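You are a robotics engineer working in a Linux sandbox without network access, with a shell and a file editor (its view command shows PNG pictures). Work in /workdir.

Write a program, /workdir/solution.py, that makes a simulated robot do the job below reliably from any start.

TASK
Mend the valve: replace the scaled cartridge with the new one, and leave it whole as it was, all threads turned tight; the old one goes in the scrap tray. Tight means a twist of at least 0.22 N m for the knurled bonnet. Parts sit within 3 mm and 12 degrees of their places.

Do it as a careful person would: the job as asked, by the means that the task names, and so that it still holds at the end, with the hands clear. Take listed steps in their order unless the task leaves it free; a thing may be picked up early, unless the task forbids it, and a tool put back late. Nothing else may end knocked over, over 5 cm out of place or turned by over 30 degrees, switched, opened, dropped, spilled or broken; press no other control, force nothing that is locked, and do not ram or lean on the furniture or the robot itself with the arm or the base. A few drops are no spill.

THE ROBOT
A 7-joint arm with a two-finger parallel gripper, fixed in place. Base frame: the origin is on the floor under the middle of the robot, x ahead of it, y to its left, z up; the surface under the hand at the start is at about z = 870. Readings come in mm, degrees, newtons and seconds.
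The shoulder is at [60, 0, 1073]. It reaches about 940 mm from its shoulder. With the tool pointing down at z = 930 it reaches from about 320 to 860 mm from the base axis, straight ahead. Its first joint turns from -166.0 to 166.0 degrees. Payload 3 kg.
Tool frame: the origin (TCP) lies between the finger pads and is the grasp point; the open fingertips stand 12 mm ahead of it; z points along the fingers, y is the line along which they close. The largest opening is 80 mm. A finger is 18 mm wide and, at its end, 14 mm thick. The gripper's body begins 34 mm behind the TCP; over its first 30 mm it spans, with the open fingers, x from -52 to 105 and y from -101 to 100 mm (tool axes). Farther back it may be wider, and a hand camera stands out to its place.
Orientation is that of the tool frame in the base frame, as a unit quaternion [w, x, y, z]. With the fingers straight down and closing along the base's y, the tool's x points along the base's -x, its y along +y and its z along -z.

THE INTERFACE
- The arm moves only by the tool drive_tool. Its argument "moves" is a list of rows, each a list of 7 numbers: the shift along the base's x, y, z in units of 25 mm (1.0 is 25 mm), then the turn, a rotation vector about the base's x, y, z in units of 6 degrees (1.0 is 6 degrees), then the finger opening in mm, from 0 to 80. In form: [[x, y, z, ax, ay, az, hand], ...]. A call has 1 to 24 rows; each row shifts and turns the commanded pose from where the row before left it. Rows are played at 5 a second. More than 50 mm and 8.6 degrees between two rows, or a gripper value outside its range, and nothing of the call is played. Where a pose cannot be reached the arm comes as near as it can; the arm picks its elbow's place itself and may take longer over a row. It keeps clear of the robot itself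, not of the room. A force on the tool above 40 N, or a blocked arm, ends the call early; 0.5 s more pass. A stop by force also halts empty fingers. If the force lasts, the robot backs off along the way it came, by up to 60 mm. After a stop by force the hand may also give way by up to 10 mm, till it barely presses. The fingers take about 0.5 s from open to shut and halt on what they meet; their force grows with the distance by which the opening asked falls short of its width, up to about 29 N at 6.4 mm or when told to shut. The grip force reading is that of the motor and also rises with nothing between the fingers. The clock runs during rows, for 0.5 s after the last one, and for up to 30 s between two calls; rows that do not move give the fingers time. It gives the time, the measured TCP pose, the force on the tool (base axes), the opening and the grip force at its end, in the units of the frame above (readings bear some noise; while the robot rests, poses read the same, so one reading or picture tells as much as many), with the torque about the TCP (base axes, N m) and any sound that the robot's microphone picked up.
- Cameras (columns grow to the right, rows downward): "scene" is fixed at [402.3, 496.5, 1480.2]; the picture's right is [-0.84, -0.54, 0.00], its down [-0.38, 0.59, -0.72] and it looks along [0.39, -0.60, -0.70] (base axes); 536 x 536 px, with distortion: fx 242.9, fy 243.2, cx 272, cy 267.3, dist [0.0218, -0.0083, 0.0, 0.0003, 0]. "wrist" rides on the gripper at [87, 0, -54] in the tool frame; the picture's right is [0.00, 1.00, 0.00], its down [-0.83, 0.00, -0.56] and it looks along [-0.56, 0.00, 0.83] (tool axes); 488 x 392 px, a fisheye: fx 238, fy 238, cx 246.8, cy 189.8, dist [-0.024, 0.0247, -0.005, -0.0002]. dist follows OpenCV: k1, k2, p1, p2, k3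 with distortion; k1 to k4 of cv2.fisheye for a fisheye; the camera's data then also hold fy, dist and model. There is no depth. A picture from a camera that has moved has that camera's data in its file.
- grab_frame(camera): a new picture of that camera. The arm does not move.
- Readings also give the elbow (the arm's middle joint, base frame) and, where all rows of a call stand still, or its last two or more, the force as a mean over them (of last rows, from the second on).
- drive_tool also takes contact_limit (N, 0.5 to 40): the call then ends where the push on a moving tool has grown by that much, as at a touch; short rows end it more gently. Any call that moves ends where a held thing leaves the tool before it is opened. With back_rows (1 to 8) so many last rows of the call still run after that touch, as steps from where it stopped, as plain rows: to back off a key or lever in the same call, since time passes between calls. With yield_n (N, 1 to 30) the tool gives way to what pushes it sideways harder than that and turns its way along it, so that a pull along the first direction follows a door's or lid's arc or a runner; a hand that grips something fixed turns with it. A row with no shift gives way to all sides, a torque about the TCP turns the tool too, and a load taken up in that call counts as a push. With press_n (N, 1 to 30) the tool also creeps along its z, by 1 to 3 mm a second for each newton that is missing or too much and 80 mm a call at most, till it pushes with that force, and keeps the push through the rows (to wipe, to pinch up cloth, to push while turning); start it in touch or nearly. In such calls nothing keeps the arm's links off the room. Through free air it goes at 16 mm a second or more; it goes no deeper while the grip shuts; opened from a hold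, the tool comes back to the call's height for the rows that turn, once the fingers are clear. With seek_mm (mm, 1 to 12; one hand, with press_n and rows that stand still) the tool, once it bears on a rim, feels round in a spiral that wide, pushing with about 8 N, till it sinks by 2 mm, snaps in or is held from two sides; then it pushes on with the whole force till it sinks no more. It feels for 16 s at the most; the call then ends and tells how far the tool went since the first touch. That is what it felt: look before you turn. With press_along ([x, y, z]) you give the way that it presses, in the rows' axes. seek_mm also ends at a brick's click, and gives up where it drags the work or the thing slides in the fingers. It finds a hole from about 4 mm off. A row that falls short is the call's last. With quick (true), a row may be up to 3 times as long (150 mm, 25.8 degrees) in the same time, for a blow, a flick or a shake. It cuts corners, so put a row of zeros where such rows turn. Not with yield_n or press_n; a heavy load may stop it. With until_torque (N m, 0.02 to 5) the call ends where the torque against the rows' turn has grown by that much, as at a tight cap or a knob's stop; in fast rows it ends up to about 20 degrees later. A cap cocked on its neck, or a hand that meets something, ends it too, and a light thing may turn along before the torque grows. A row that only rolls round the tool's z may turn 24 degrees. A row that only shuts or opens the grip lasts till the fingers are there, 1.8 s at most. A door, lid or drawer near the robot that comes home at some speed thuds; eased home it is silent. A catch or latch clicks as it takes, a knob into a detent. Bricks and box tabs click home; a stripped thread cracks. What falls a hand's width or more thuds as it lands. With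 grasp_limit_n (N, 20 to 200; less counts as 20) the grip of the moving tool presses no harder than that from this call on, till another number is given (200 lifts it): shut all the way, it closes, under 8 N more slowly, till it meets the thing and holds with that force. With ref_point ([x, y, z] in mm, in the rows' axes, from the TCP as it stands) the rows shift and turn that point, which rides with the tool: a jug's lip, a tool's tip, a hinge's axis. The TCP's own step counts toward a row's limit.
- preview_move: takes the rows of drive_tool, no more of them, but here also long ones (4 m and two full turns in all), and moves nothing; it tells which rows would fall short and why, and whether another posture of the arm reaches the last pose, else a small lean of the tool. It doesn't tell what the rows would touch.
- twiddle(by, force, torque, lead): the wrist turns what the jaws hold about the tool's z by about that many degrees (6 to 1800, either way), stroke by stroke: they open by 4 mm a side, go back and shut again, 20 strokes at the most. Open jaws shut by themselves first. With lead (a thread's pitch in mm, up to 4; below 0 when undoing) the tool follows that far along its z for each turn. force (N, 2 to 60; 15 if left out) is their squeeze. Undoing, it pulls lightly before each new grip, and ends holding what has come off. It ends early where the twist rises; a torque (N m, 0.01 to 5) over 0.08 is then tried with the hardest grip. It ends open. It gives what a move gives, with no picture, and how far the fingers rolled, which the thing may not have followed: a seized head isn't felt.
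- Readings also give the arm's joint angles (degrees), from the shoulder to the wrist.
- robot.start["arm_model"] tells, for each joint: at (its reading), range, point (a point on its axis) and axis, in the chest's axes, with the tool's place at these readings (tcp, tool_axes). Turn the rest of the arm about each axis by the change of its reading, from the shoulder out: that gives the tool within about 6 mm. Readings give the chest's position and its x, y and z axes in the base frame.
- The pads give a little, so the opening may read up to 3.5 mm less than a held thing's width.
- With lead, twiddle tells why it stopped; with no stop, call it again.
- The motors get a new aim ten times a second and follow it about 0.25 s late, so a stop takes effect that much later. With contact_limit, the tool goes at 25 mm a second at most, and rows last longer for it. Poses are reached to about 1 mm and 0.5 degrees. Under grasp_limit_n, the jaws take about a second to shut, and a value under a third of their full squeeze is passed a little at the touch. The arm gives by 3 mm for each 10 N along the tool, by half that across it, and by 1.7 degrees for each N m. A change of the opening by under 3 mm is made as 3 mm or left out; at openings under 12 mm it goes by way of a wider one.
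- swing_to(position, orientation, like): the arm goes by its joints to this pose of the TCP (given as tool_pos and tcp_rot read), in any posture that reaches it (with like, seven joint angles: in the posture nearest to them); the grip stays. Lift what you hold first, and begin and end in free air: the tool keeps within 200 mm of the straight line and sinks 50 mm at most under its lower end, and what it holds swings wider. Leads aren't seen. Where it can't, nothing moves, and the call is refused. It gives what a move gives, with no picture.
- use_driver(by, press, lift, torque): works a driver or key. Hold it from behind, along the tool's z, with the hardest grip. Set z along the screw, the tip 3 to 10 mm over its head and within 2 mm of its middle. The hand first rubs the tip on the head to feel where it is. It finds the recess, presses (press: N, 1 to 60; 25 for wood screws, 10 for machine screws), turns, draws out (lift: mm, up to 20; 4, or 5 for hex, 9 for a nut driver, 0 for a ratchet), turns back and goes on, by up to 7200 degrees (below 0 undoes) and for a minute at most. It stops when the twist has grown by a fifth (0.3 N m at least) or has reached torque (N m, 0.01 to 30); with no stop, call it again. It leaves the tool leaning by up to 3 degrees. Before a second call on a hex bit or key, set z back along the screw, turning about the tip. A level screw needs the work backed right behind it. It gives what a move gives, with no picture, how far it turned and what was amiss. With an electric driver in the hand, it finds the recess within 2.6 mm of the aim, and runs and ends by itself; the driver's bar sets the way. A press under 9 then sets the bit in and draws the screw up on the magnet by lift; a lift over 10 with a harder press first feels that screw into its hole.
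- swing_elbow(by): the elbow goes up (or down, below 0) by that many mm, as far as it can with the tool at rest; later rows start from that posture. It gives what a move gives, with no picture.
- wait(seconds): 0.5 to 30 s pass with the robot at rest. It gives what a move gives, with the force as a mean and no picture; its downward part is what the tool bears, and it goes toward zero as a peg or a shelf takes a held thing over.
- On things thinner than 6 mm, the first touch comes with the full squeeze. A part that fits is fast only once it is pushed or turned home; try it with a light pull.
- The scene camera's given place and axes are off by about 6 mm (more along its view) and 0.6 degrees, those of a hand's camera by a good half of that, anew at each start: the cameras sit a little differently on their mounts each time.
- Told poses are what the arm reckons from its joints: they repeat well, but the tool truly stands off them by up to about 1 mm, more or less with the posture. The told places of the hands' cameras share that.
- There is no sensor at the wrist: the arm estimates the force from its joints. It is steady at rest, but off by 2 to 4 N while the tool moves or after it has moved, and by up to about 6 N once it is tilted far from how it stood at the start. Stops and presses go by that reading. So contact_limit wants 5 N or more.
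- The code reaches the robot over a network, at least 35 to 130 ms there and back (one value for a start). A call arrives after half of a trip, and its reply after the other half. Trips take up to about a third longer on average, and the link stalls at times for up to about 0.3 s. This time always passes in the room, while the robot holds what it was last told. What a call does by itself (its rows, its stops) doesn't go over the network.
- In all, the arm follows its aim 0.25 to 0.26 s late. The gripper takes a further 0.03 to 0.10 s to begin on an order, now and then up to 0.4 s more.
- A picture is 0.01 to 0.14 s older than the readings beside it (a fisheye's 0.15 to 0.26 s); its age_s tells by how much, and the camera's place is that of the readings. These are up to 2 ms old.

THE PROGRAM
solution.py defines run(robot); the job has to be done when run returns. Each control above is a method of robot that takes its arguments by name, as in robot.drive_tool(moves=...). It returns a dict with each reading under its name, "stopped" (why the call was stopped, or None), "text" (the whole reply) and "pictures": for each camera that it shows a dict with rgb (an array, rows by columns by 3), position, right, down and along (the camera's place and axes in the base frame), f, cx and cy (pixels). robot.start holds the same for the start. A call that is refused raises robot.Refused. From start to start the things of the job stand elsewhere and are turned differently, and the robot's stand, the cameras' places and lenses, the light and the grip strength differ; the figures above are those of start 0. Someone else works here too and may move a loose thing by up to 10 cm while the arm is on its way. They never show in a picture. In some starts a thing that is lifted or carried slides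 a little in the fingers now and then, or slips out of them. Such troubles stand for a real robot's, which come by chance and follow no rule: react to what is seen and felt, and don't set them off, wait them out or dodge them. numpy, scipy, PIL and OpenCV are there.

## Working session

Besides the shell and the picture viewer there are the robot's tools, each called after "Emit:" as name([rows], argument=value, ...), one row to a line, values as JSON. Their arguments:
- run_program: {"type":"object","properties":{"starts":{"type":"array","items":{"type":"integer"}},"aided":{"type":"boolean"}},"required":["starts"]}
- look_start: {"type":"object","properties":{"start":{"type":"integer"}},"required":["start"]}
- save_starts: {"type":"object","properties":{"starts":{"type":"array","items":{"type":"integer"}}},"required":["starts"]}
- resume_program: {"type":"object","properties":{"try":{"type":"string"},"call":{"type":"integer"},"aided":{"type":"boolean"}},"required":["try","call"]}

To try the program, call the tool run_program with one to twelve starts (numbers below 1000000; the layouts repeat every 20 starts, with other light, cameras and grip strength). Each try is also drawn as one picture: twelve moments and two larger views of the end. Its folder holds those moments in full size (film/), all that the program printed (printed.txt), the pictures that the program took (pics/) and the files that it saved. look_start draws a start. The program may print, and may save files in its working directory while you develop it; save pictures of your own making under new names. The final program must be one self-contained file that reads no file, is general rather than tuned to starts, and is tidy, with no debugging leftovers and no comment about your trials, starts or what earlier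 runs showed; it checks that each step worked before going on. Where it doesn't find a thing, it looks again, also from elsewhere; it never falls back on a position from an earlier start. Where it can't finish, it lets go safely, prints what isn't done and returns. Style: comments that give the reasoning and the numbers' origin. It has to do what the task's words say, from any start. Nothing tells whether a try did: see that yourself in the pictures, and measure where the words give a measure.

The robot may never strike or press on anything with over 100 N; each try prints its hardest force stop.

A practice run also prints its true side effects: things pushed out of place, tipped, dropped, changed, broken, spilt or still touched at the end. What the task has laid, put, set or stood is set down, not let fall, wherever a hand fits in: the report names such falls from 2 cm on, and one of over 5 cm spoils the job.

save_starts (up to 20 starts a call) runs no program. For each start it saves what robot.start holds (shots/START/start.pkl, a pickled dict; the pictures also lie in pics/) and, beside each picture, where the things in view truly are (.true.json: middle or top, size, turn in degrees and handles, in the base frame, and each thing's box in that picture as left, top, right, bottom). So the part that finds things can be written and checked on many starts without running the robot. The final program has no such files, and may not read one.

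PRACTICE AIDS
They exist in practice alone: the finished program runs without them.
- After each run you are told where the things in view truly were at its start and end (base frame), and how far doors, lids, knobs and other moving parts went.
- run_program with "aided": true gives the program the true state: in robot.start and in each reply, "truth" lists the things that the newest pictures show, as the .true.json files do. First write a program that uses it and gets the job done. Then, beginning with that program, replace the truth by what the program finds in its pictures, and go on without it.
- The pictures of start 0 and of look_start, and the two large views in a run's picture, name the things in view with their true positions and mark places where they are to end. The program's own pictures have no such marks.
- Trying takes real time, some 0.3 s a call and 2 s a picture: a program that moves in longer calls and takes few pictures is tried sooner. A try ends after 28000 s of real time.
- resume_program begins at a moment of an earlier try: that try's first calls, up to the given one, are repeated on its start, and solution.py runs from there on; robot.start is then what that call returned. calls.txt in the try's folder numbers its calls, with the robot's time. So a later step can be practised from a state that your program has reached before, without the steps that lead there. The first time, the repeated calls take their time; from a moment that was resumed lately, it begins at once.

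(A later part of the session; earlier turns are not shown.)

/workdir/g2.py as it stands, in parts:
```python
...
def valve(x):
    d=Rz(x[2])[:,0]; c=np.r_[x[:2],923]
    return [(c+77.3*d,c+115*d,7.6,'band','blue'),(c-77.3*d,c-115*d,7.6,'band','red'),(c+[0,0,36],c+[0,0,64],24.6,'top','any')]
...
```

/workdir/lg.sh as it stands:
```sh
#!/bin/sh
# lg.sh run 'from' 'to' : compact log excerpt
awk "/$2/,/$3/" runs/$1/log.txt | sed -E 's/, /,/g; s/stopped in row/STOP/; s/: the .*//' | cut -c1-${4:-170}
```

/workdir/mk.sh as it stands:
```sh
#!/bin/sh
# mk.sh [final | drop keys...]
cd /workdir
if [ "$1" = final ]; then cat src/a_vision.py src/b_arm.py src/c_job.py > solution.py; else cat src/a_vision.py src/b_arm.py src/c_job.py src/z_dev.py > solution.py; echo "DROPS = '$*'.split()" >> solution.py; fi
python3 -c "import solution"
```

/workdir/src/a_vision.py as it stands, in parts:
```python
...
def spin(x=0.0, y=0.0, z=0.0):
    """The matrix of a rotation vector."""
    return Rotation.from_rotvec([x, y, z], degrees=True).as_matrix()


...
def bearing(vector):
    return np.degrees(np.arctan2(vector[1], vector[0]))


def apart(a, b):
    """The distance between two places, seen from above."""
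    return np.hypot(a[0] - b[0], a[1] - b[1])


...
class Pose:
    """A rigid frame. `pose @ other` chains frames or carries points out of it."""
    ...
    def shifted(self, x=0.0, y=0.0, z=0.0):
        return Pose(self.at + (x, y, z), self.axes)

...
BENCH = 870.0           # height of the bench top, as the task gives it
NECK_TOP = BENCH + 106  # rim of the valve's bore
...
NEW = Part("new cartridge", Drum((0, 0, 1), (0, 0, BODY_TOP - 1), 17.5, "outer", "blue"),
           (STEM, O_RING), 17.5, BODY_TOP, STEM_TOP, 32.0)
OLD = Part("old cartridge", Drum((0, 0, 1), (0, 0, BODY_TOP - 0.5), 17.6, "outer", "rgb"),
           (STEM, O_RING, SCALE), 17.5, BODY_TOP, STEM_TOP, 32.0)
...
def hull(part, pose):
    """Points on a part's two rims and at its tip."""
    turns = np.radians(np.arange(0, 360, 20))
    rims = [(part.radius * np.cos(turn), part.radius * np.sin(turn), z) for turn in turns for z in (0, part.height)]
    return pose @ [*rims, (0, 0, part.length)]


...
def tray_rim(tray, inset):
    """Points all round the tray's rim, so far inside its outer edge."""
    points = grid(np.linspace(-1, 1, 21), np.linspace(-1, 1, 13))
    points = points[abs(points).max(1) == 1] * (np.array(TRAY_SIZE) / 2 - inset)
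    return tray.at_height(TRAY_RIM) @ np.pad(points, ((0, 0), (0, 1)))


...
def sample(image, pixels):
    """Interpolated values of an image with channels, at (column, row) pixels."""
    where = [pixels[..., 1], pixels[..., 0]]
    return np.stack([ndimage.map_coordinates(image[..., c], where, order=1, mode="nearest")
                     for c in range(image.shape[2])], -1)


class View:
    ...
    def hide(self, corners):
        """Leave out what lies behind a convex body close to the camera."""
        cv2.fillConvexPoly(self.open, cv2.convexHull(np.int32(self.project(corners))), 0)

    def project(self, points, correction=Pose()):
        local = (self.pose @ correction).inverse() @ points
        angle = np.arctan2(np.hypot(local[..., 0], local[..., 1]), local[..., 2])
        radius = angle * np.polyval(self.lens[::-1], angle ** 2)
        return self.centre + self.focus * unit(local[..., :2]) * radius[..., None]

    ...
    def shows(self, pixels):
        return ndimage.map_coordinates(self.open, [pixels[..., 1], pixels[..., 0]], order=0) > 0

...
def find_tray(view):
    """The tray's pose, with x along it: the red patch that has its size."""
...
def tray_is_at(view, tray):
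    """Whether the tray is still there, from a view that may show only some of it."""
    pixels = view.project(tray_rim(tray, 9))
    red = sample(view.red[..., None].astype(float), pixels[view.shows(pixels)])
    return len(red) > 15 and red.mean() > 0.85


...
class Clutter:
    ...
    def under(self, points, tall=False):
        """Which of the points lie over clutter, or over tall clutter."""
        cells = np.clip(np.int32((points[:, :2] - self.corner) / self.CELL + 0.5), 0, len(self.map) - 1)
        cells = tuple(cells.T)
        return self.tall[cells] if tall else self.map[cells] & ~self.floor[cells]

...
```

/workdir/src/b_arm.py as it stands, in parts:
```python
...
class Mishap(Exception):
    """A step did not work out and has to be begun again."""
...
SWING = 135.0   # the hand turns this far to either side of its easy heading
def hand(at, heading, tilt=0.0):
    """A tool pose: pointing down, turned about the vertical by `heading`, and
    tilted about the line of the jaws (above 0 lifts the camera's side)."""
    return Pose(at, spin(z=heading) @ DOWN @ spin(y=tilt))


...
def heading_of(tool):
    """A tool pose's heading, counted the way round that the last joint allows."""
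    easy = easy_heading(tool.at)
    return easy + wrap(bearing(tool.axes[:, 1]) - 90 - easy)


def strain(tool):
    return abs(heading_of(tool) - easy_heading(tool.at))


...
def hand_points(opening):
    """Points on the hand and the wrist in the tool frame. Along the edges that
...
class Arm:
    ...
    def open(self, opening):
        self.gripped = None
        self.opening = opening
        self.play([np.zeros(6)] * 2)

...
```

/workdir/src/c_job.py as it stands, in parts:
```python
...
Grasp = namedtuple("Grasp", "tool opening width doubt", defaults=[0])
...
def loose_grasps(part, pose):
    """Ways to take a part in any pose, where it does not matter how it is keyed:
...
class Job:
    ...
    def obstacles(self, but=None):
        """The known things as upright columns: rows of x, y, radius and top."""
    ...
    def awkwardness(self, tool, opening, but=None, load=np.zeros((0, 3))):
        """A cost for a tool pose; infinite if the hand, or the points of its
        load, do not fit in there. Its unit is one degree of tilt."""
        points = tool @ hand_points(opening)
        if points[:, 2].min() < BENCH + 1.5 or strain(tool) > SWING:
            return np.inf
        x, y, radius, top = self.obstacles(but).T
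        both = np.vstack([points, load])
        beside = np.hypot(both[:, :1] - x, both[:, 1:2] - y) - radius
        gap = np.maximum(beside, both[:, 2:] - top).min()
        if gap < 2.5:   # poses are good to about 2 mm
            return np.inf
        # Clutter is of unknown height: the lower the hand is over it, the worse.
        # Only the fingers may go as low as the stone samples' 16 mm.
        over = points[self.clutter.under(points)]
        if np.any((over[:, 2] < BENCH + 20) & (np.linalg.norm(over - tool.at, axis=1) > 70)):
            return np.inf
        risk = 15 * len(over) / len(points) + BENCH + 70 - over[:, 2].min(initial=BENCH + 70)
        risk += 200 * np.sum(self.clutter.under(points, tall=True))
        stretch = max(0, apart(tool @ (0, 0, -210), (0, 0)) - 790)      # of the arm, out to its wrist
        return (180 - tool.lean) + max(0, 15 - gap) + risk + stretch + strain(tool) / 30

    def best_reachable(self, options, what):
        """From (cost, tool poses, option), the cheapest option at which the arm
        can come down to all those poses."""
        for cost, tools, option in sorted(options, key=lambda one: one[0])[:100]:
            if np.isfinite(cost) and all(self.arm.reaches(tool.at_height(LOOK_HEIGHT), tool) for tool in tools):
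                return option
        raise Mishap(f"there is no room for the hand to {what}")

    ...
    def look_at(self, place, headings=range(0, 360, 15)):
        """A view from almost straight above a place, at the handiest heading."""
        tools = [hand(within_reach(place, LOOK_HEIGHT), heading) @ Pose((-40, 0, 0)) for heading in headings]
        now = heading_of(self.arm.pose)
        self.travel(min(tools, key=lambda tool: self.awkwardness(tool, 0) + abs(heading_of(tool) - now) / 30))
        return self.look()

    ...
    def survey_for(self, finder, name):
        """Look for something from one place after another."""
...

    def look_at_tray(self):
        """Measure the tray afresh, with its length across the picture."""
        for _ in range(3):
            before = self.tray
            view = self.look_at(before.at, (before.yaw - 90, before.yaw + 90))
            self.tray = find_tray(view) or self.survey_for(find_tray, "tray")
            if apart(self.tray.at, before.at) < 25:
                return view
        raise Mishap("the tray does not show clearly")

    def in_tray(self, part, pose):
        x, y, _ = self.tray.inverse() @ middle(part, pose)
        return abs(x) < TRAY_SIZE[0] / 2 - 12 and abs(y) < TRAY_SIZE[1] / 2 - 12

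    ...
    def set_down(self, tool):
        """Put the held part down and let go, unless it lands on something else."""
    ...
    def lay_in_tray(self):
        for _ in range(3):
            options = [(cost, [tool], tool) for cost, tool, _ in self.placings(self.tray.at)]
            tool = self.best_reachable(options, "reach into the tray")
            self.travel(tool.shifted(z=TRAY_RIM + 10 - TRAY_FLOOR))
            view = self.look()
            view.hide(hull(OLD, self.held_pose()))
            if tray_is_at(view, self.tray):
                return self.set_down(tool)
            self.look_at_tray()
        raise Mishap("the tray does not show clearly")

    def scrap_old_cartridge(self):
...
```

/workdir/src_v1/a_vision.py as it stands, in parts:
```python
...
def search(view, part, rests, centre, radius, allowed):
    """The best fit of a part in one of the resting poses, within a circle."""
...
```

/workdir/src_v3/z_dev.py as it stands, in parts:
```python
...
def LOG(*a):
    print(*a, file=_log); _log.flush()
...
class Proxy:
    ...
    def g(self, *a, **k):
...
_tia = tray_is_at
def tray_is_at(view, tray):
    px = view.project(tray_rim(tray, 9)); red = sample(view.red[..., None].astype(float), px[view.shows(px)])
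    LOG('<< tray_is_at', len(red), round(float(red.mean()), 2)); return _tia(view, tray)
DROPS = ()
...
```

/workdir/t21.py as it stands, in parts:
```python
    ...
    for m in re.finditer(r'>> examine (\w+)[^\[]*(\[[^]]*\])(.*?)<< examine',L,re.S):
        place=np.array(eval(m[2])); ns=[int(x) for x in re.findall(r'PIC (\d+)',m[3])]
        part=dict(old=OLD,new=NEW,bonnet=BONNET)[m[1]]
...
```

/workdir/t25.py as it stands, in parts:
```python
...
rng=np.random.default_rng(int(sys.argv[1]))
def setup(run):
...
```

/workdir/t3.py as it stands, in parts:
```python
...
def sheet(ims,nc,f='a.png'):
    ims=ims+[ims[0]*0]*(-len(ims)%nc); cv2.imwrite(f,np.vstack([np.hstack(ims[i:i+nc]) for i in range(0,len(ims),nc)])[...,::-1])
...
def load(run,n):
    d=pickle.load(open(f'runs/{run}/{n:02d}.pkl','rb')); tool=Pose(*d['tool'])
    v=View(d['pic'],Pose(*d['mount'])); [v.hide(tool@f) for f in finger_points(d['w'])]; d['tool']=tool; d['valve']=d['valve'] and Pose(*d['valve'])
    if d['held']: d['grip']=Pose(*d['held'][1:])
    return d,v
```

```bash
cd /workdir && cat > t27.py <<'E'
from t3 import *
import re
ims=[]; items=[]
for f in sorted(glob.glob('runs/02[3-8]*/log.txt')):
    L=open(f).read().split('\n'); k=0
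    for i,l in enumerate(L):
        if 'tray_is_at' in l and k<1:
            items.append((f.split('/')[1],int(re.search(r'PIC (\d+)',L[i-1]).group(1)),l.split()[-1])); k+=1
print(items)
pickle.dump(items,open('trayitems.pkl','wb'))
for run,n,v0 in sorted(items,key=lambda x:x[2])[:6]:
    d,v=load(run,n); T=d['truth']['tray']; tray=Pose(T['top'],spin(z=T['yaw']))
    im=v.rgb.copy(); im2=im.copy(); im2[v.red]=(255,0,255)
    for p in v.project(tray_rim(tray,9)): cv2.circle(im,np.int32(p),2,(0,255,0),-1)
    im=np.vstack([im[40:330,60:430],im2[40:330,60:430]]).astype(np.uint8).copy(); cv2.putText(im,run+' '+v0,(4,16),0,.5,(255,255,0),1); ims.append(cv2.resize(im,None,fx=.75,fy=.75,interpolation=cv2.INTER_AREA))
sheet(ims,6)
E
python3 t27.py
```

```text
[('023_start15', 14, '0.98'), ('023_start18', 14, '0.98'), ('023_start19', 14, '0.97'), ('025_start13', 114, '1.0'), ('025_start2', 45, '0.83'), ('026_start10', 21, '0.9'), ('026_start12', 14, '0.85'), ('026_start18', 14, '0.98'), ('026_start19', 14, '0.96'), ('027_start13', 14, '0.76'), ('027_start2', 15, '0.76'), ('028_start16', 14, '0.79'), ('028_start5', 14, '0.98'), ('028_start6', 14, '0.98'), ('028_start7', 14, '0.74')]
```

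View /workdir/a.png

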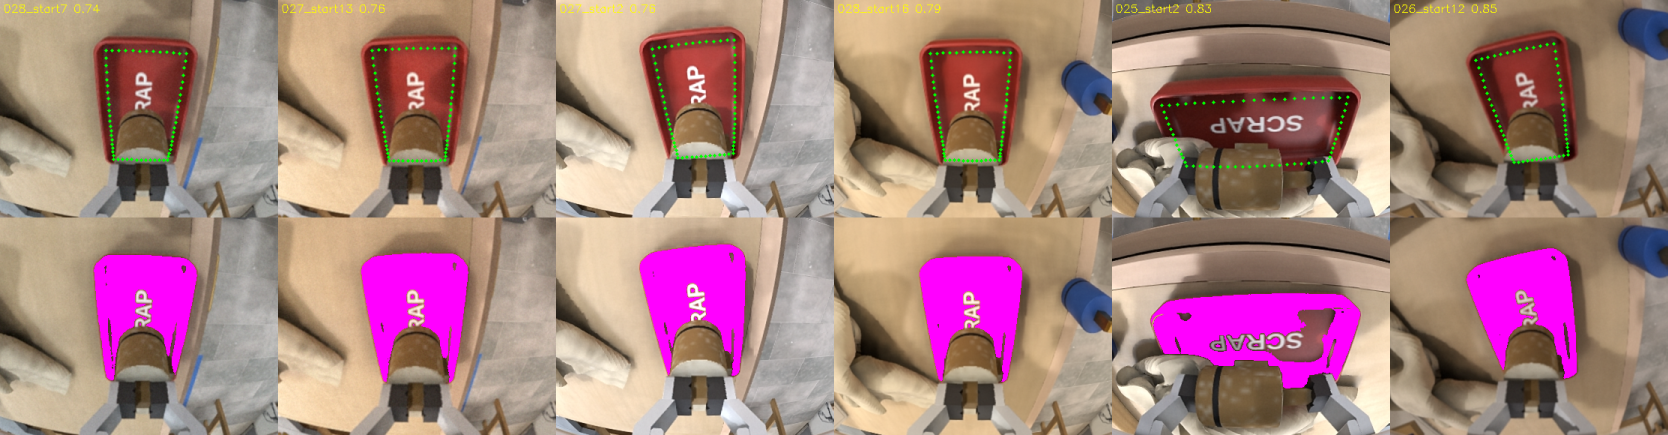

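```bash
cd /workdir && python3 - <<'E'
p='src/a_vision.py'; s=open(p).read()
s=s.replace('''    red = sample(view.red[..., None].astype(float), pixels[view.shows(pixels)])
''','''    whole = cv2.morphologyEx(view.red.astype(np.float32), cv2.MORPH_CLOSE, np.ones((21, 21)))    # despite its gloss
    red = sample(whole[..., None], pixels[view.shows(pixels)])
''')
open(p,'w').write(s)
p='src/c_job.py'; s=open(p).read()
s=s.replace('''            if tray_is_at(view, self.tray):
                return self.set_down(tool)
            self.look_at_tray()
        raise Mishap("the tray does not show clearly")
''','''            if tray_is_at(view, self.tray) or self.look_at_tray() < 8:
                return self.set_down(tool)
        raise Mishap("the tray does not stay in its place")
''')
old=s[s.index("    def look_at_tray(self):"):s.index("    def in_tray(self")]
new='''    def look_at_tray(self):
        """Measure the tray afresh, with its length across the picture; returns how far it has moved."""
        first = self.tray
        for _ in range(3):
            before = self.tray
            view = self.look_at(before.at, (before.yaw - 90, before.yaw + 90))
            self.tray = find_tray(view) or self.survey_for(find_tray, "tray")
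            if apart(self.tray.at, before.at) < 25:
                return apart(self.tray.at, first.at)
        raise Mishap("the tray does not show clearly")

'''
s=s.replace(old,new)
open(p,'w').write(s)
p='src/z_dev.py'; s=open(p).read()
s=s.replace('''    px = view.project(tray_rim(tray, 9)); red = sample(view.red[..., None].astype(float), px[view.shows(px)])
    LOG('<< tray_is_at', len(red), round(float(red.mean()), 2)); return _tia(view, tray)''','''    r = _tia(view, tray); LOG('<< tray_is_at', bool(r)); return r''')
open(p,'w').write(s)
E
./mk.sh; cat > t27.py <<'E'
from t3 import *
for run,n,v0 in pickle.load(open('trayitems.pkl','rb')):
    d,v=load(run,n); T=d['truth']['tray']; tray=Pose(T['top'],spin(z=T['yaw'])).shifted(1,1)
    v.hide(hull(OLD,d['tool']@d['grip'])); whole=cv2.morphologyEx(v.red.astype(np.float32),cv2.MORPH_CLOSE,np.ones((21,21)))
    def sc(t):
        px=v.project(tray_rim(t,9)); return round(float(sample(whole[...,None],px[v.shows(px)]).mean()),2)
    print(run,sc(tray),[sc(tray@Pose(s)) for s in [(0,15,0),(0,-15,0),(30,0,0),(-30,0,0),(45,0,0),(-45,0,0)]])
E
python3 t27.py; for r in 028_start6 028_start16; do ./lg.sh $r '>> put_on_bonnet' '!! put_on_bonnet' 200 | sed -E 's/S\[[^ ]* N[^ ]* //; s/ V\[[^ ]*//' | grep -v find_standing | head -18 | tail -12; done
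```

```text
023_start15 1.0 [0.53, 0.67, 0.63, 0.74, 0.53, 0.62]
023_start18 0.98 [0.5, 0.5, 0.64, 0.83, 0.54, 0.74]
023_start19 0.99 [0.49, 0.49, 0.63, 0.93, 0.54, 0.95]
025_start13 1.0 [0.97, 0.49, 0.57, 0.53, 0.4, 0.41]
025_start2 0.83 [0.72, 0.66, 0.43, 0.45, 0.47, 0.38]
026_start10 0.94 [0.49, 0.5, 0.62, 0.96, 0.61, 0.93]
026_start12 0.99 [0.49, 0.5, 0.63, 0.95, 0.54, 0.97]
026_start18 0.97 [0.49, 0.5, 0.64, 0.84, 0.54, 0.75]
026_start19 0.98 [0.5, 0.48, 0.64, 0.92, 0.55, 0.9]
027_start13 0.9 [0.45, 0.47, 0.62, 0.88, 0.55, 0.84]
027_start2 0.98 [0.48, 0.47, 0.62, 0.98, 0.54, 1.0]
028_start16 0.88 [0.47, 0.48, 0.6, 0.87, 0.55, 0.83]
028_start5 1.0 [0.51, 0.62, 0.63, 0.79, 0.55, 0.7]
028_start6 1.0 [0.51, 0.5, 0.63, 0.85, 0.55, 0.78]
028_start7 0.94 [0.47, 0.45, 0.62, 0.93, 0.55, 0.9]
>> stand_up bonnet
>> locate bonnet
#331 t482.4 6r  [761.0,143.6,1059.4] h60.1 l0.3 F [0.2,-0.4,0.0] Mz -0.11 w 30.3 K[742,110,884]-24/0 
#332 PIC 57 K[742,110,884]-24/0
<< locate <[742.2,108.5,870.4] yaw 0.0 lean 0.0> 
<< stand_up <[742.2,108.5,870.4] yaw 0.0 lean 0.0> 
>> handiest bonnet .
<< handiest Grasp<[742.2,108.5,893.4] yaw -90.0 lean 180.0> h 90 
>> pick bonnet <[742.2,108.5,870.4] yaw 0.0 lean 0.0> Grasp<[742.2,108.5,893.4] yaw -90.0 lean 180.0> h 90
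#334 t484.6 2r  [760.9,144.0,1059.7] h60.3 l0.3 F [0.5,-0.3,0.2] Mz -0.1 w 66.3 K[742,110,884]-24/0 
#335 t486.2 5r  [742.5,108.0,1059.6] h90.2 l0.1 F [1.0,-0.8,0.0] Mz -0.03 w 66.3 K[742,110,884]-24/0 
#336 t487.6 4r  [741.3,108.5,948.7] h90.0 l0.1 F [0.2,-0.3,0.9] Mz -0.21 w 66.3 K[725,35,884]-18/0 
>> stand_up bonnet
>> locate bonnet
#325 t487.1 6r  [647.1,88.5,1060.4] h90.3 l0.1 F [-0.5,1.3,-1.7] Mz -0.04 w 30.6 K[648,48,884]-38/0 
#326 PIC 69 K[648,48,884]-38/0
<< locate <[648.3,49.8,870.1] yaw 0.0 lean 0.0> 
<< stand_up <[648.3,49.8,870.1] yaw 0.0 lean 0.0> 
>> handiest bonnet .
<< handiest Grasp<[648.3,49.8,889.1] yaw -90.0 lean 180.0> h 90 
>> pick bonnet <[648.3,49.8,870.1] yaw 0.0 lean 0.0> Grasp<[648.3,49.8,889.1] yaw -90.0 lean 180.0> h 90
#328 t489.9 2r  [647.2,87.5,1059.3] h90.3 l0.1 F [0.5,2.4,-1.6] Mz 0.0 w 66.6 K[648,48,884]-38/0 
#329 t491.4 5r  [648.3,49.8,1060.5] h89.8 l0.5 F [1.0,2.8,-0.7] Mz 0.05 w 66.6 K[648,48,884]-38/0 
#330 t492.8 4r  [647.9,50.3,944.6] h89.9 l0.4 F [1.2,0.8,-0.8] Mz 0.05 w 66.6 K[726,50,884]-43/0 
```

```bash
cd /workdir && sed -i 's/return len(red) > 15 and red.mean() > 0.85/return len(red) > 15 and red.mean() > 0.8/' src/a_vision.py && ./mk.sh && cat > t28.py <<'E'
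import sys
sys.argv=[sys.argv[0],'0']
from t25 import *
def more(part,pose,lifts,cants,tilts,skews):
    along,width=bearing(pose.axes[:,2]),35
    holds=[(along+t+s,part.hold-8*(s!=0),width,s) for t in (0,180) for s in skews]+[(along+t,part.length/2,part.length,0) for t in (90,270)]
    for h,z,w,s in holds:
        span=(w+18*np.sin(np.radians(abs(s))))/np.cos(np.radians(s))
        for lift in lifts:
            at=pose@(0,0,z); at[2]=BENCH+lift
            for t in tilts:
                for c in cants: yield Grasp(hand(at,h,t)@Pose(axes=spin(x=c)),span+9,w)
T=(0,10,-10,18,-18,26,-26,-33,42); SK=(0,-30,-15,15,30)
n=0; bad=[]
for run in '022_start5 022_start6 022_start7 022_start8 022_start9 027_start13 023_start15 026_start18 027_start2 026_start10'.split():
    j,n0=setup(run); cols=j.obstacles(NEW); j.valve_top=NECK_TOP
    for k in range(14):
        while 1:
            p=j.valve.at+(n0-j.valve.at)*rng.uniform(.3,1)+rng.normal(size=3)*35; p[2]=BENCH+17.5
            pose=Pose(p,spin(z=rng.uniform(0,360))@spin(y=90))@Pose((0,0,-21))
            H=np.vstack([hull(NEW,pose),pose@[(0,0,21),(0,0,50)]]); b=np.hypot(H[:,:1]-cols[:,0],H[:,1:2]-cols[:,1])-cols[:,2]
            if b.min()>0 and not j.clutter.under(H).any() and not j.in_tray(NEW,pose): break
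        n+=1
        ok=lambda gs: int(any(np.isfinite(j.awkwardness(g.tool,g.opening,NEW)) for g in gs))
        if not ok(loose_grasps(NEW,pose)):
            r=[ok(more(NEW,pose,*a)) for a in (((27,),(0,),T,SK),((23,),(0,),(34,),SK),((23,),(12,-12),T,SK),((23,),(22,-22),T,SK),((23,),(0,),T,(-45,45)))]
            print(run,(p-j.valve.at)[:2].round().astype(int),round(bearing(pose.axes[:,2])),'gap',round(b.min()),r); bad.append(r)
print(n,len(bad),np.sum(bad,0))
E
timeout 570 python3 t28.py
```

```text
022_start5 [-65  68] -171 gap 2 [1, 0, 0, 0, 0]
022_start6 [30 74] -32 gap 2 [0, 0, 0, 0, 0]
022_start7 [-56  72] -37 gap 0 [0, 0, 0, 0, 1]
027_start13 [-38  70] -162 gap 2 [0, 0, 0, 0, 0]
023_start15 [-103   75] 103 gap 6 [0, 0, 0, 0, 0]
023_start15 [-41  74] -4 gap 0 [0, 0, 0, 0, 0]
026_start18 [-45  70] -9 gap 5 [0, 0, 0, 0, 0]
026_start18 [ 5 79] -155 gap 5 [0, 0, 0, 0, 0]
026_start10 [-80  70] -154 gap 0 [0, 0, 0, 0, 0]
026_start10 [-17  76] 27 gap 6 [0, 0, 0, 0, 0]
140 10 [1 0 0 0 1]
```

```bash
cd /workdir && cat > t29.py <<'E'
import sys
sys.argv=[sys.argv[0],'0']
from t25 import *
for run,p,b in (('023_start15',(-41,74),-4),('026_start18',(-45,70),-9),('022_start5',(-65,68),-171),('023_start15',(-103,75),103),('026_start18',(5,79),-155)):
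    j,n0=setup(run); j.valve_top=NECK_TOP
    pose=Pose(j.valve.at+(*p,17.5),spin(z=b)@spin(y=90))@Pose((0,0,-21)); out=[]
    for g in loose_grasps(NEW,pose):
        pts=g.tool@hand_points(g.opening)
        if strain(g.tool)>SWING or pts[:,2].min()<BENCH+1.5: continue
        c=j.obstacles(NEW); x,y,r,top=c.T; G=np.maximum(np.hypot(pts[:,:1]-x,pts[:,1:2]-y)-r,pts[:,2:]-top); i,k=np.unravel_index(G.argmin(),G.shape)
        over=pts[j.clutter.under(pts)]; low=over[(over[:,2]<BENCH+20)&(np.linalg.norm(over-g.tool.at,axis=1)>70)]
        out.append((round(G.min(),1),round(heading_of(g.tool)),round(180-g.tool.lean),round(g.tool.at[2]-BENCH),hand_points(g.opening)[i].round().tolist(),(c[k]-(*j.valve.at[:2],0,BENCH)).round().tolist(),(low-j.valve.at).round().tolist()[:2]))
    print(run,p,b)
    for o in sorted(out,reverse=True)[:2]: print('   ',*o)
E
python3 t29.py
```

```text
023_start15 (-41, 74) -4
    -7.3 86 26 23 [-52.0, 0.0, -64.0] [-27.0, 149.0, 18.0, 65.0] []
    -7.3 86 26 23 [-52.0, 0.0, -64.0] [-27.0, 149.0, 18.0, 65.0] []
026_start18 (-45, 70) -9
    -1.1 81 42 23 [9.0, -35.0, 12.0] [-0.0, 34.0, 16.0, 70.0] []
    -1.1 81 42 19 [9.0, -35.0, 12.0] [-0.0, 34.0, 16.0, 70.0] []
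022_start5 (-65, 68) -171
    1.9 99 26 23 [9.0, 35.0, 12.0] [-108.0, 31.0, 15.0, 38.0] []
    1.9 99 26 19 [9.0, 35.0, 12.0] [-108.0, 31.0, 15.0, 38.0] []
023_start15 (-103, 75) 103
    -2.1 73 26 23 [-52.0, -50.0, -64.0] [-27.0, 149.0, 18.0, 65.0] []
    -2.1 73 26 23 [-52.0, -50.0, -64.0] [-27.0, 149.0, 18.0, 65.0] []
026_start18 (5, 79) -155
    -2.3 115 26 23 [9.0, 49.0, 12.0] [-48.0, 31.0, 15.0, 38.0] []
    -2.3 -65 26 23 [-9.0, -49.0, 12.0] [-48.0, 31.0, 15.0, 38.0] []
```

```bash
cd /workdir && python3 - <<'E'
p='src/c_job.py'; s=open(p).read()
old=s[s.index("        if gap < 2.5:   # poses"):s.index("    def best_reachable")]
new='''        if gap < -3:
            return np.inf
        # Poses are good to about 2 mm, so a tighter fit is only a last resort.
        squeeze = max(0, 15 - gap) + 100 * (5.5 - gap) * (gap < 2.5)
        # Clutter is of unknown height: the lower the hand is over it, the worse.
        # Only the fingers may go as low as the stone samples' 16 mm.
        over = points[self.clutter.under(points)]
        if np.any((over[:, 2] < BENCH + 20) & (np.linalg.norm(over - tool.at, axis=1) > 70)):
            return np.inf
        risk = 15 * len(over) / len(points) + BENCH + 70 - over[:, 2].min(initial=BENCH + 70)
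        risk += 200 * np.sum(self.clutter.under(points, tall=True))
        stretch = max(0, apart(tool @ (0, 0, -210), (0, 0)) - 790)      # of the arm, out to its wrist
        return (180 - tool.lean) + squeeze + risk + stretch + strain(tool) / 30

'''
s=s.replace(old,new)
open(p,'w').write(s)
E
./mk.sh; timeout 570 python3 t28.py; ./lg.sh 028_start16 '>> scrap_old' '<< scrap_old' 200 | grep -E 'tray|!!|examine|STOP' | sed -E 's/K\[[^ ]* //; s/ V\[[^ ]*//' | head -40
```

```text
022_start6 [30 74] -32 gap 2 [0, 0, 0, 0, 1]
022_start7 [-56  72] -37 gap 0 [1, 0, 0, 0, 1]
027_start13 [-38  70] -162 gap 2 [0, 0, 0, 0, 0]
023_start15 [-41  74] -4 gap 0 [0, 0, 0, 0, 0]
026_start10 [-80  70] -154 gap 0 [0, 0, 0, 0, 0]
140 5 [1 0 0 0 2]
>> look_at_tray
<< look_at_tray . <[505.2,371.4,874.0] yaw 90.3 lean 0.0>
>> lay_in_tray
<< tray_is_at 49 0.79
>> look_at_tray
<< look_at_tray . <[505.3,371.7,874.0] yaw 90.2 lean 0.0>
<< tray_is_at 52 0.84
>> look_at_tray
<< look_at_tray . <[505.5,371.7,874.0] yaw 90.0 lean 0.0>
<< tray_is_at 52 0.83
>> look_at_tray
<< look_at_tray . <[505.2,371.6,874.0] yaw 90.3 lean 0.0>
!! lay_in_tray the tray does not show clearly
!! scrap_old_cartridge the tray does not show clearly
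#123 t172.7 15r conta [743.1,91.3,931.6] h44.9 l0.1 F [-0.4,1.5,0.3] Mz 0.07 w 8.4 S[741,91,901]-135/0 N[403,337,900]-95/0 STOP 10
#124 t173.9 8r conta [743.3,91.4,931.6] h44.9 l0.1 F [-0.1,0.7,0.3] Mz 0.11 w 8.4 S[741,91,901]-135/0 N[403,337,900]-95/0 STOP 4
>> look_at_tray
<< look_at_tray . <[504.7,371.5,874.0] yaw 90.6 lean 0.0>
>> lay_in_tray
#149 t203.5 23r  [622.6,232.7,1003.9] h59.9 l0.3 F [1.1,1.3,-0.6] Mz 0.13 w 0.0 S[646,206,938]-122/0 N[403,337,900]-95/0 STOP 12
!! lay_in_tray the part slipped out of the fingers
!! scrap_old_cartridge the part slipped out of the fingers
>> look_at_tray
<< look_at_tray . <[505.1,371.5,874.0] yaw 90.2 lean 0.0>
>> examine old cartridge [646.0,207.0,926.0]
<< examine <[647.8,205.8,908.9] yaw -0.0 lean 0.8> 
>> lay_in_tray
<< tray_is_at 48 0.9
#192 t274.9 14r conta [505.1,372.6,931.6] h75.0 l0.3 F [-0.4,1.4,-1.6] Mz 0.06 w 8.6 S[503,371,905]-104/0 N[403,337,900]-95/0 STOP 11
#193 t276.1 7r conta [505.2,372.7,931.6] h75.0 l0.3 F [0.5,1.3,-1.2] Mz 0.06 w 8.6 S[503,371,905]-104/0 N[403,337,900]-95/0 STOP 3
<< lay_in_tray None 
>> look_at_tray
<< look_at_tray . <[504.9,371.2,874.0] yaw 90.7 lean 0.0>
```

```bash
cd /workdir && ./mk.sh ot b2t && tail -1 solution.py
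```

```text
DROPS = 'ot b2t'.split()
```

Emit:
run_program(starts=[100,103,107,114], aided=true)

```text
start 100: the program ran to its end; ended at 492 s after 341 calls; force stops 0; side effects: flood head was changed; wj scaled was dropped, not set down; picture: runs/029_start100/film.png
truly, at the start (base frame, mm): new cartridge middle [543.0, 295.0, 900.0], turned -101.0 degrees; knurled bonnet middle [655.0, 175.0, 973.0], turned -90.0 degrees; scaled cartridge middle [654.0, 175.0, 972.0], turned -90.0 degrees; tray top [659.0, 311.0, 874.0], turned -108.0 degrees; flood light head middle [808.0, -144.0, 1023.0], turned to 0.0 degrees (shut 0.0, open 60.0); stone sample middle [571.0, -112.0, 878.0], turned -90.0 degrees; stone sample middle [570.0, 20.0, 878.0], turned -96.0 degrees
truly, at the end (base frame, mm): new cartridge middle [653.0, 176.0, 972.0], turned -92.0 degrees; knurled bonnet middle [655.0, 176.0, 973.0], turned -165.0 degrees; scaled cartridge middle [675.0, 341.0, 892.0], turned 0.0 degrees; tray top [660.0, 313.0, 874.0], turned -108.0 degrees; shower valve middle [655.0, 176.0, 920.0], turned -90.0 degrees; scrap tray middle [660.0, 313.0, 881.0], turned -108.0 degrees; canvas drop cloth middle [767.0, 396.0, 891.0], its own corners [[744.0, 403.0, 872.0], [822.0, 271.0, 871.0], [767.0, 351.0, 932.0], [662.0, 531.0, 872.0]], 17% lying open; stone sample middle [570.0, 20.0, 878.0], turned -96.0 degrees; island cabinet drawer middle [681.0, 400.0, 740.0], slid to 0.0 (shut 0.0, open 400.0); shower valve leaflet middle [973.0, 401.0, 1003.0], turned -92.0 degrees; stone sample middle [571.0, -112.0, 878.0], turned -90.0 degrees; flood light head middle [808.0, -147.0, 1023.0], turned to 9.8 degrees (shut 0.0, open 60.0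)
truly, parts that move: flood light head turns from 0 (shut) to 60 (open) degrees: 0 at the start, 0 to 9.8 on the way, 9.8 at the end; island cabinet drawer slides from 0 (shut) to 400 (open) mm: 0 at the start, 0 to 0 on the way, 0 at the end; drawer cabinet drawer slides from 0 (shut) to 400 (open) mm: 0 at the start, 0 to 0 on the way, 0 at the end; flood light switch turns from 0 (shut) to 50 (open) degrees: -0 at the start, -0 to -0 on the way, -0 at the end
DROP ot
Trouble: the part slipped out of the fingers.
Trouble: the fingers met something at the old cartridge.
DROP b2t
Trouble: the part slipped out of the fingers.
The bonnet is tight, at 0.57 N m.
The valve is mended.

start 103: the program ran to its end; ended at 681 s after 446 calls; force stops 0; side effects: none; picture: runs/029_start103/film.png
truly, at the start (base frame, mm): new cartridge middle [475.0, 367.0, 900.0], turned 118.0 degrees; knurled bonnet middle [605.0, 225.0, 973.0], turned -90.0 degrees; scaled cartridge middle [604.0, 225.0, 972.0], turned -90.0 degrees; tray top [502.0, 505.0, 874.0], turned -84.0 degrees; stone sample middle [521.0, -62.0, 878.0], turned -90.0 degrees; flood light head middle [758.0, -94.0, 1023.0], turned to 0.0 degrees (shut 0.0, open 60.0); stone sample middle [520.0, 70.0, 878.0], turned -96.0 degrees; flood light middle [808.0, -136.0, 955.0], turned -130.0 degrees; flood light switch middle [797.0, -218.0, 915.0], turned to -0.0 degrees (shut 0.0, open 50.0); shower valve middle [605.0, 225.0, 920.0], turned -90.0 degrees; hammer middle [720.0, -350.0, 886.0], turned -175.0 degrees; battery pack middle [858.0, -178.0, 924.0], turned -130.0 degrees; drawer cabinet drawer middle [631.0, -152.0, 740.0], slid to 0.0 (shut 0.0, open 400.0)
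truly, at the end (base frame, mm): new cartridge middle [608.0, 228.0, 972.0], turned -91.0 degrees; knurled bonnet middle [610.0, 228.0, 973.0], turned -155.0 degrees; scaled cartridge middle [661.0, 414.0, 898.0], turned -110.0 degrees; tray top [674.0, 431.0, 884.0], turned -15.0 degrees; shower valve middle [610.0, 228.0, 920.0], turned -91.0 degrees; scrap tray middle [673.0, 431.0, 891.0], turned -15.0 degrees; canvas drop cloth middle [724.0, 459.0, 884.0], its own corners [[698.0, 456.0, 871.0], [772.0, 322.0, 871.0], [748.0, 446.0, 902.0], [617.0, 600.0, 872.0]], 17% lying open; stone sample middle [520.0, 70.0, 878.0], turned -96.0 degrees; shower valve leaflet middle [927.0, 410.0, 1003.0], turned -88.0 degrees; island cabinet drawer middle [631.0, 450.0, 740.0], slid to 0.0 (shut 0.0, open 400.0); stone sample middle [521.0, -62.0, 878.0], turned -90.0 degrees; flood light head middle [758.0, -94.0, 1023.0], turned to 0.0 degrees (shut 0.0, open 60.0)
truly, parts that move: flood light head turns from 0 (shut) to 60 (open) degrees: 0 at the start, 0 to 0 on the way, 0 at the end; flood light switch turns from 0 (shut) to 50 (open) degrees: -0 at the start, -0 to -0 on the way, -0 at the end; drawer cabinet drawer slides from 0 (shut) to 400 (open) mm: 0 at the start, 0 to 0 on the way, 0 at the end; island cabinet drawer slides from 0 (shut) to 400 (open) mm: 0 at the start, 0 to 0 on the way, 0 at the end
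DROP ot
Trouble: the part slipped out of the fingers.
Trouble: the tray was not found.
Trouble: the tray was not found.
Trouble: the tray was not found.
DROP b2t
Trouble: the part slipped out of the fingers.
The bonnet is tight, at 0.79 N m.
The valve is mended.

start 107: the program ran to its end; ended at 526 s after 351 calls; force stops 0; side effects: none; picture: runs/029_start107/film.png
truly, at the start (base frame, mm): new cartridge middle [501.0, 280.0, 900.0], turned -85.0 degrees; knurled bonnet middle [605.0, 175.0, 973.0], turned -90.0 degrees; tray top [496.0, 404.0, 874.0], turned -92.0 degrees; scrap tray middle [496.0, 404.0, 881.0], turned -92.0 degrees
truly, at the end (base frame, mm): new cartridge middle [603.0, 176.0, 972.0], turned -91.0 degrees; knurled bonnet middle [604.0, 176.0, 973.0], turned -1.0 degrees; scaled cartridge middle [495.0, 405.0, 891.0], turned 90.0 degrees; tray top [496.0, 404.0, 874.0], turned -92.0 degrees; shower valve middle [604.0, 176.0, 920.0], turned -90.0 degrees; canvas drop cloth middle [717.0, 395.0, 891.0], its own corners [[695.0, 403.0, 872.0], [773.0, 271.0, 871.0], [711.0, 344.0, 928.0], [612.0, 531.0, 872.0]], 17% lying open; stone sample middle [520.0, 19.0, 878.0], turned -96.0 degrees; scrap tray middle [496.0, 404.0, 881.0], turned -92.0 degrees; shower valve leaflet middle [902.0, 396.0, 1003.0], turned -91.0 degrees; island cabinet drawer middle [631.0, 400.0, 740.0], slid to 0.0 (shut 0.0, open 400.0); stone sample middle [521.0, -112.0, 878.0], turned -90.0 degrees; flood light head middle [758.0, -145.0, 1023.0], turned to 0.0 degrees (shut 0.0, open 60.0)
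truly, parts that move: flood light head turns from 0 (shut) to 60 (open) degrees: 0 at the start, 0 to 0 on the way, 0 at the end; island cabinet drawer slides from 0 (shut) to 400 (open) mm: 0 at the start, 0 to 0 on the way, 0 at the end; drawer cabinet drawer slides from 0 (shut) to 400 (open) mm: 0 at the start, 0 to 0 on the way, 0 at the end; flood light switch turns from 0 (shut) to 50 (open) degrees: -0 at the start, -0 to -0 on the way, -0 at the end
DROP ot
Trouble: the part slipped out of the fingers.
DROP b2t
Trouble: the part slipped out of the fingers.
The bonnet is tight, at 0.38 N m.
The valve is mended.

start 114: the program ran to its end; ended at 431 s after 295 calls; force stops 0; side effects: none; picture: runs/029_start114/film.png
truly, at the start (base frame, mm): new cartridge middle [455.0, 262.0, 900.0], turned -157.0 degrees; knurled bonnet middle [555.0, 175.0, 973.0], turned -90.0 degrees; scaled cartridge middle [554.0, 175.0, 972.0], turned -90.0 degrees; tray top [465.0, 422.0, 874.0], turned -99.0 degrees; stone sample middle [470.0, 19.0, 878.0], turned -96.0 degrees; shower valve middle [555.0, 175.0, 920.0], turned -90.0 degrees; stone sample middle [471.0, -112.0, 878.0], turned -90.0 degrees; flood light head middle [708.0, -145.0, 1023.0], turned to 0.0 degrees (shut 0.0, open 60.0); scrap tray middle [465.0, 422.0, 881.0], turned -99.0 degrees
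truly, at the end (base frame, mm): new cartridge middle [553.0, 175.0, 972.0], turned -90.0 degrees; knurled bonnet middle [564.0, 56.0, 884.0], turned -122.0 degrees; scaled cartridge middle [465.0, 421.0, 893.0], turned 76.0 degrees; tray top [465.0, 422.0, 874.0], turned -99.0 degrees; shower valve middle [554.0, 175.0, 920.0], turned -90.0 degrees; stone sample middle [468.0, 19.0, 878.0], turned -95.0 degrees; flood light head middle [708.0, -145.0, 1023.0], turned to 0.0 degrees (shut 0.0, open 60.0); stone sample middle [471.0, -112.0, 878.0], turned -90.0 degrees; flood light middle [758.0, -186.0, 955.0], turned -130.0 degrees; cup hinge middle [470.0, -89.0, 725.0], turned 13.0 degrees; canvas drop cloth middle [667.0, 395.0, 891.0], its own corners [[645.0, 403.0, 872.0], [723.0, 271.0, 871.0], [661.0, 344.0, 928.0], [562.0, 531.0, 872.0]], 17% lying open; drawer cabinet drawer middle [581.0, -202.0, 740.0], slid to 0.0 (shut 0.0, open 400.0); scrap tray middle [465.0, 422.0, 881.0], turned -99.0 degrees; shower valve leaflet middle [895.0, 351.0, 1003.0], turned -85.0 degrees
truly, parts that move: flood light head turns from 0 (shut) to 60 (open) degrees: 0 at the start, 0 to 0 on the way, 0 at the end; island cabinet drawer slides from 0 (shut) to 400 (open) mm: 0 at the start, 0 to 0 on the way, 0 at the end; drawer cabinet drawer slides from 0 (shut) to 400 (open) mm: 0 at the start, 0 to 0 on the way, 0 at the end; flood light switch turns from 0 (shut) to 50 (open) degrees: -0 at the start, -0 to -0 on the way, -0 at the end
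DROP ot
Trouble: the part slipped out of the fingers.
DROP b2t
Trouble: the part slipped out of the fingers.
Trouble: the fingers met something at the bonnet.
Trouble: the fingers met something at the bonnet.
Trouble: the fingers met something at the bonnet.
Trouble: the fingers met something at the bonnet.
Not done: screw the bonnet on tight.
```

```bash
cd /workdir && ./lg.sh 029_start114 'DROP b2' 'zzz' 200 | grep -v '     fit ' | sed -E 's/S\[[^ ]* N[^ ]* //; s/ V\[[^ ]*//' | grep -E '^(<<|!!)|STOP|DROP|LEADS' | head -40
```

```text
DROP b2 4
!! bring_over_valve the part slipped out of the fingers
!! put_on_bonnet the part slipped out of the fingers
<< recover None 
<< look_at_valve . valve <[553.7,175.2,870.0] yaw -179.9 lean 0.0>
<< height_on_valve bonnet None
LEADS bonnet [[554.0,65.0,886.0],[549.0,170.0,926.0],[589.0,175.0,934.0]] truth [564.0,56.0,884.0]
<< examine <[564.2,56.0,870.0] yaw 149.1 lean 0.0> 
<< locate <[564.2,56.0,870.0] yaw 149.1 lean 0.0> 
<< stand_up <[564.2,56.0,870.0] yaw 0.0 lean 0.0> 
<< handiest Grasp<[564.2,56.0,893.0] yaw -105.0 lean 170.0> h 75 
#243 t371.7 6r conta [564.6,55.8,899.1] h75.1 l10.1 F [0.8,0.6,-0.3] Mz 0.22 w 67.3 K[564,56,884]-122/0 STOP 6
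#244 t372.8 2r conta [564.6,55.8,899.2] h75.0 l10.0 F [0.8,-0.1,-2.0] Mz 0.19 w 67.3 K[564,56,884]-122/0 STOP 2
!! close_on the fingers met something at the bonnet
!! pick the fingers met something at the bonnet
!! put_on_bonnet the fingers met something at the bonnet
<< recover None 
<< look_at_valve . valve <[553.7,175.2,870.0] yaw -179.9 lean 0.0>
<< height_on_valve bonnet None
<< locate <[563.8,55.7,870.0] yaw 0.0 lean 0.0> 
<< stand_up <[563.8,55.7,870.0] yaw 0.0 lean 0.0> 
<< handiest Grasp<[563.8,55.7,893.0] yaw -90.0 lean 180.0> h 90 
#259 t389.7 6r conta [563.8,55.5,897.8] h89.8 l0.2 F [0.5,0.1,-1.5] Mz 0.22 w 67.0 K[564,56,884]-122/0 STOP 6
#260 t390.8 2r conta [564.0,55.5,897.7] h89.8 l0.2 F [0.0,1.5,0.1] Mz 0.21 w 67.0 K[564,56,884]-122/0 STOP 2
!! close_on the fingers met something at the bonnet
!! pick the fingers met something at the bonnet
!! put_on_bonnet the fingers met something at the bonnet
<< recover None 
<< look_at_valve . valve <[553.8,175.2,870.0] yaw -179.8 lean 0.0>
<< height_on_valve bonnet None
<< locate <[563.2,55.2,870.1] yaw 0.0 lean 0.0> 
<< stand_up <[563.2,55.2,870.1] yaw 0.0 lean 0.0> 
<< handiest Grasp<[563.2,55.2,893.1] yaw -90.0 lean 180.0> h 90 
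#275 t407.7 6r conta [563.5,55.2,897.8] h90.2 l0.4 F [0.0,0.1,-0.6] Mz 0.17 w 67.0 K[564,56,884]-122/0 STOP 6
#276 t408.9 2r conta [563.5,55.2,897.8] h90.2 l0.4 F [0.5,0.2,-1.5] Mz 0.21 w 67.0 K[564,56,884]-122/0 STOP 2
!! close_on the fingers met something at the bonnet
!! pick the fingers met something at the bonnet
!! put_on_bonnet the fingers met something at the bonnet
<< recover None 
<< look_at_valve . valve <[553.9,175.7,870.0] yaw -179.8 lean 0.0>
```

```bash
cd /workdir && ./lg.sh 029_start103 'DROP o' '<< scrap_old' 200 | grep -v '     fit ' | sed -E 's/K\[[^ ]* //; s/N\[[^ ]* //; s/ V\[[^ ]*//' | grep -E '^(<<|!!|>> set_down|>> pick)|STOP|DROP|LEADS' | head -50
```

```text
DROP o 15
!! lay_in_tray the part slipped out of the fingers
!! scrap_old_cartridge the part slipped out of the fingers
<< recover None 
<< locate <[473.6,367.2,870.2] yaw 0.0 lean 0.0> 
<< look_at_tray 0.71 <[501.5,505.5,874.0] yaw 96.0 lean 0.0>
<< look_at_valve . valve <[604.9,226.2,870.0] yaw 179.9 lean 0.0>
<< is_home False 
LEADS old cartridge [[610.0,226.0,966.0],[485.0,506.0,894.0],[660.0,91.0,886.0],[590.0,221.0,942.0],[620.0,221.0,998.0]] truth [486.0,515.0,890.0]
<< examine <[486.4,484.5,891.5] yaw 89.7 lean 90.0> 
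<< locate <[486.4,484.5,891.5] yaw 89.7 lean 90.0> 
<< handiest Grasp<[486.6,508.5,897.0] yaw -75.3 lean 180.0> h 105 
>> pick old cartridge <[486.4,484.5,891.5] yaw 89.7 lean 90.0> Grasp<[486.6,508.5,897.0] yaw -75.3 lean 180.0> h 105
<< close_on None grip <[24.0,0.1,5.5] yaw -135.0 lean 90.3>[-1.    -0.003 -0.005] part <[492.4,485.3,891.5] yaw 97.1 lean 89.9>
<< check_grip None grip <[28.2,-1.1,2.7] yaw -128.2 lean 90.3>[-1.    -0.003 -0.005] part <[495.6,481.5,902.2] yaw 89.3 lean 89.8>
<< pick None 
<< tray_is_at False
!! look_at_tray the tray was not found
!! lay_in_tray the tray was not found
!! scrap_old_cartridge the tray was not found
>> set_down <[554.3,381.8,890.2] yaw -165.0 lean 180.0>
#166 t270.6 18r conta [555.2,382.4,915.7] h15.1 l0.9 F [-0.8,-0.4,3.5] Mz -0.09 w 36.7 S[559,383,909]86/109 STOP 3
!! set_down the old cartridge found no level footing
!! park the old cartridge found no level footing
>> set_down <[666.7,415.5,890.2] yaw -15.0 lean 180.0>
#172 t286.9 18r conta [668.1,415.1,903.9] h164.9 l0.5 F [1.2,-0.6,3.1] Mz 0.02 w 36.7 S[664,417,898]-112/97 STOP 9
#173 t288.3 12r conta [667.1,415.6,902.9] h165.1 l0.5 F [0.7,-1.0,1.8] Mz -0.05 w 36.7 S[663,417,897]-112/97 STOP 4
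#174 t289.6 12r conta [667.1,415.4,902.8] h165.1 l0.7 F [-1.4,-1.1,2.4] Mz -0.04 w 36.7 S[663,417,897]-112/97 STOP 4
<< set_down None 
<< park None 
<< recover None 
<< locate <[470.5,371.5,870.0] yaw 0.0 lean 0.0> 
!! look_at_tray the tray was not found
!! scrap_old_cartridge the tray was not found
<< recover None 
<< locate <[470.7,372.0,870.0] yaw 0.0 lean 0.0> 
!! look_at_tray the tray was not found
!! scrap_old_cartridge the tray was not found
<< recover None 
<< locate <[470.9,371.7,870.2] yaw 0.0 lean 0.0> 
<< look_at_tray 191.36 <[678.4,432.6,874.0] yaw 165.3 lean 0.0>
<< look_at_valve . valve <[610.2,227.1,870.0] yaw 179.4 lean 0.0>
<< is_home False 
<< examine <[689.8,407.5,903.9] yaw -15.3 lean 98.6> 
<< locate <[689.8,407.5,903.9] yaw -15.3 lean 98.6> 
<< scrap_old_cartridge None 
```

```bash
cd /workdir && ./lg.sh 029_start100 'DROP o' '<< scrap_old' 200 | grep -v '     fit ' | sed -E 's/K\[[^ ]* //; s/N\[[^ ]* //; s/ V\[[^ ]*//' | grep -E '^(<<|!!|>> set_down)|STOP|DROP|LEADS' | grep -vE 'look_at|is_home|recover' | head -20; grep -n -B4 -A3 'DROP b2' runs/029_start100/log.txt | sed -E 's/S\[[^ ]* N[^ ]* //; s/ V\[[^ ]*//' | cut -c1-170;  ./lg.sh 029_start100 'DROP b2' 'zzz' 200 | grep -v '     fit ' | sed -E 's/S\[[^ ]* N[^ ]* //; s/ V\[[^ ]*//' | grep -E '^(<<|!!)|STOP|DROP|LEADS' | head -12
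```

```text
DROP o 5
!! lay_in_tray the part slipped out of the fingers
!! scrap_old_cartridge the part slipped out of the fingers
<< locate <[543.7,295.3,869.9] yaw 0.0 lean 0.0> 
LEADS old cartridge [[658.0,176.0,974.0],[678.0,336.0,894.0],[643.0,176.0,934.0],[713.0,46.0,886.0]] truth [676.0,340.0,892.0]
<< examine <[676.7,309.6,891.5] yaw 88.9 lean 90.0> 
<< locate <[676.7,309.6,891.5] yaw 88.9 lean 90.0> 
<< handiest Grasp<[677.2,333.6,897.0] yaw -76.1 lean 170.0> h 104 
#137 t208.7 8r conta [677.3,333.8,905.5] h104.2 l10.2 F [-1.3,-0.5,3.1] Mz 0.01 w 57.0 S[676,340,892]-1/90 STOP 8
#138 t209.9 3r conta [677.7,334.1,905.3] h104.2 l10.2 F [-0.6,-0.9,2.8] Mz -0.06 w 57.0 S[676,340,892]-1/90 STOP 3
!! close_on the fingers met something at the old cartridge
!! pick the fingers met something at the old cartridge
!! scrap_old_cartridge the fingers met something at the old cartridge
<< locate <[544.0,295.3,870.0] yaw 0.0 lean 0.0> 
<< examine <[677.2,310.6,891.5] yaw 89.9 lean 90.0> 
<< locate <[677.2,310.6,891.5] yaw 89.9 lean 90.0> 
<< scrap_old_cartridge None 
341-#201 t303.9 2r  [739.4, 10.9, 919.7] h-45.0 l0.4 F [0.3, -0.2, -0.5] Mz 0.04 w 50.6 K[739,11,916]-172/0 
342-#202 t305.1 3r  [730.0, 29.9, 919.7] h-30.2 l0.5 F [-0.9, 0.0, -1.0] Mz -0.04 w 50.6 K[730,30,916]-157/0 
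343-#203 t306.3 3r  [730.2, 29.7, 944.3] h-30.2 l0.5 F [0.5, 0.6, 0.5] Mz -0.06 w 50.6 K[730,30,941]-157/0 
344-#204 t308.6 8r  [731.1, 32.4, 949.4] h-30.0 l40.3 F [0.3, -0.5, 0.6] Mz 0.01 w 50.6 K[729,34,947]-150/40 stopped in row 8: the arm was blocked (hand on something outs
345:DROP b2 1
346-#205 t309.9 3r  [731.0, 32.4, 949.5] h-30.1 l40.2 F [0.3, -0.4, 1.2] Mz 0.01 w 60.5 K[707,46,884]-157/0 
347-#206 t311.7 4r  [731.0, 32.4, 949.6] h-30.1 l40.2 F [0.5, -0.4, 1.2] Mz 0.02 w 0.0 K[707,46,884]-157/0 
348-!! bring_over_valve the part slipped out of the fingers
DROP b2 1
!! bring_over_valve the part slipped out of the fingers
!! put_on_bonnet the part slipped out of the fingers
<< recover None 
<< look_at_valve . valve <[654.7,176.7,870.0] yaw 179.8 lean 0.0>
<< height_on_valve bonnet None
LEADS bonnet [[705.0,52.0,886.0],[650.0,172.0,934.0],[690.0,177.0,934.0]] truth [707.0,46.0,884.0]
<< examine <[707.8,46.4,870.0] yaw 144.7 lean 0.0> 
<< locate <[707.8,46.4,870.0] yaw 144.7 lean 0.0> 
<< stand_up <[707.8,46.4,870.0] yaw 0.0 lean 0.0> 
<< handiest Grasp<[707.8,46.4,893.0] yaw -90.0 lean 180.0> h 90 
<< close_on None grip <[-0.1,-0.0,22.0] yaw -89.8 lean 179.6>[-0.007  0.    -1.   ] part <[708.0,46.4,870.0] yaw -0.0 lean 0.2>
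```

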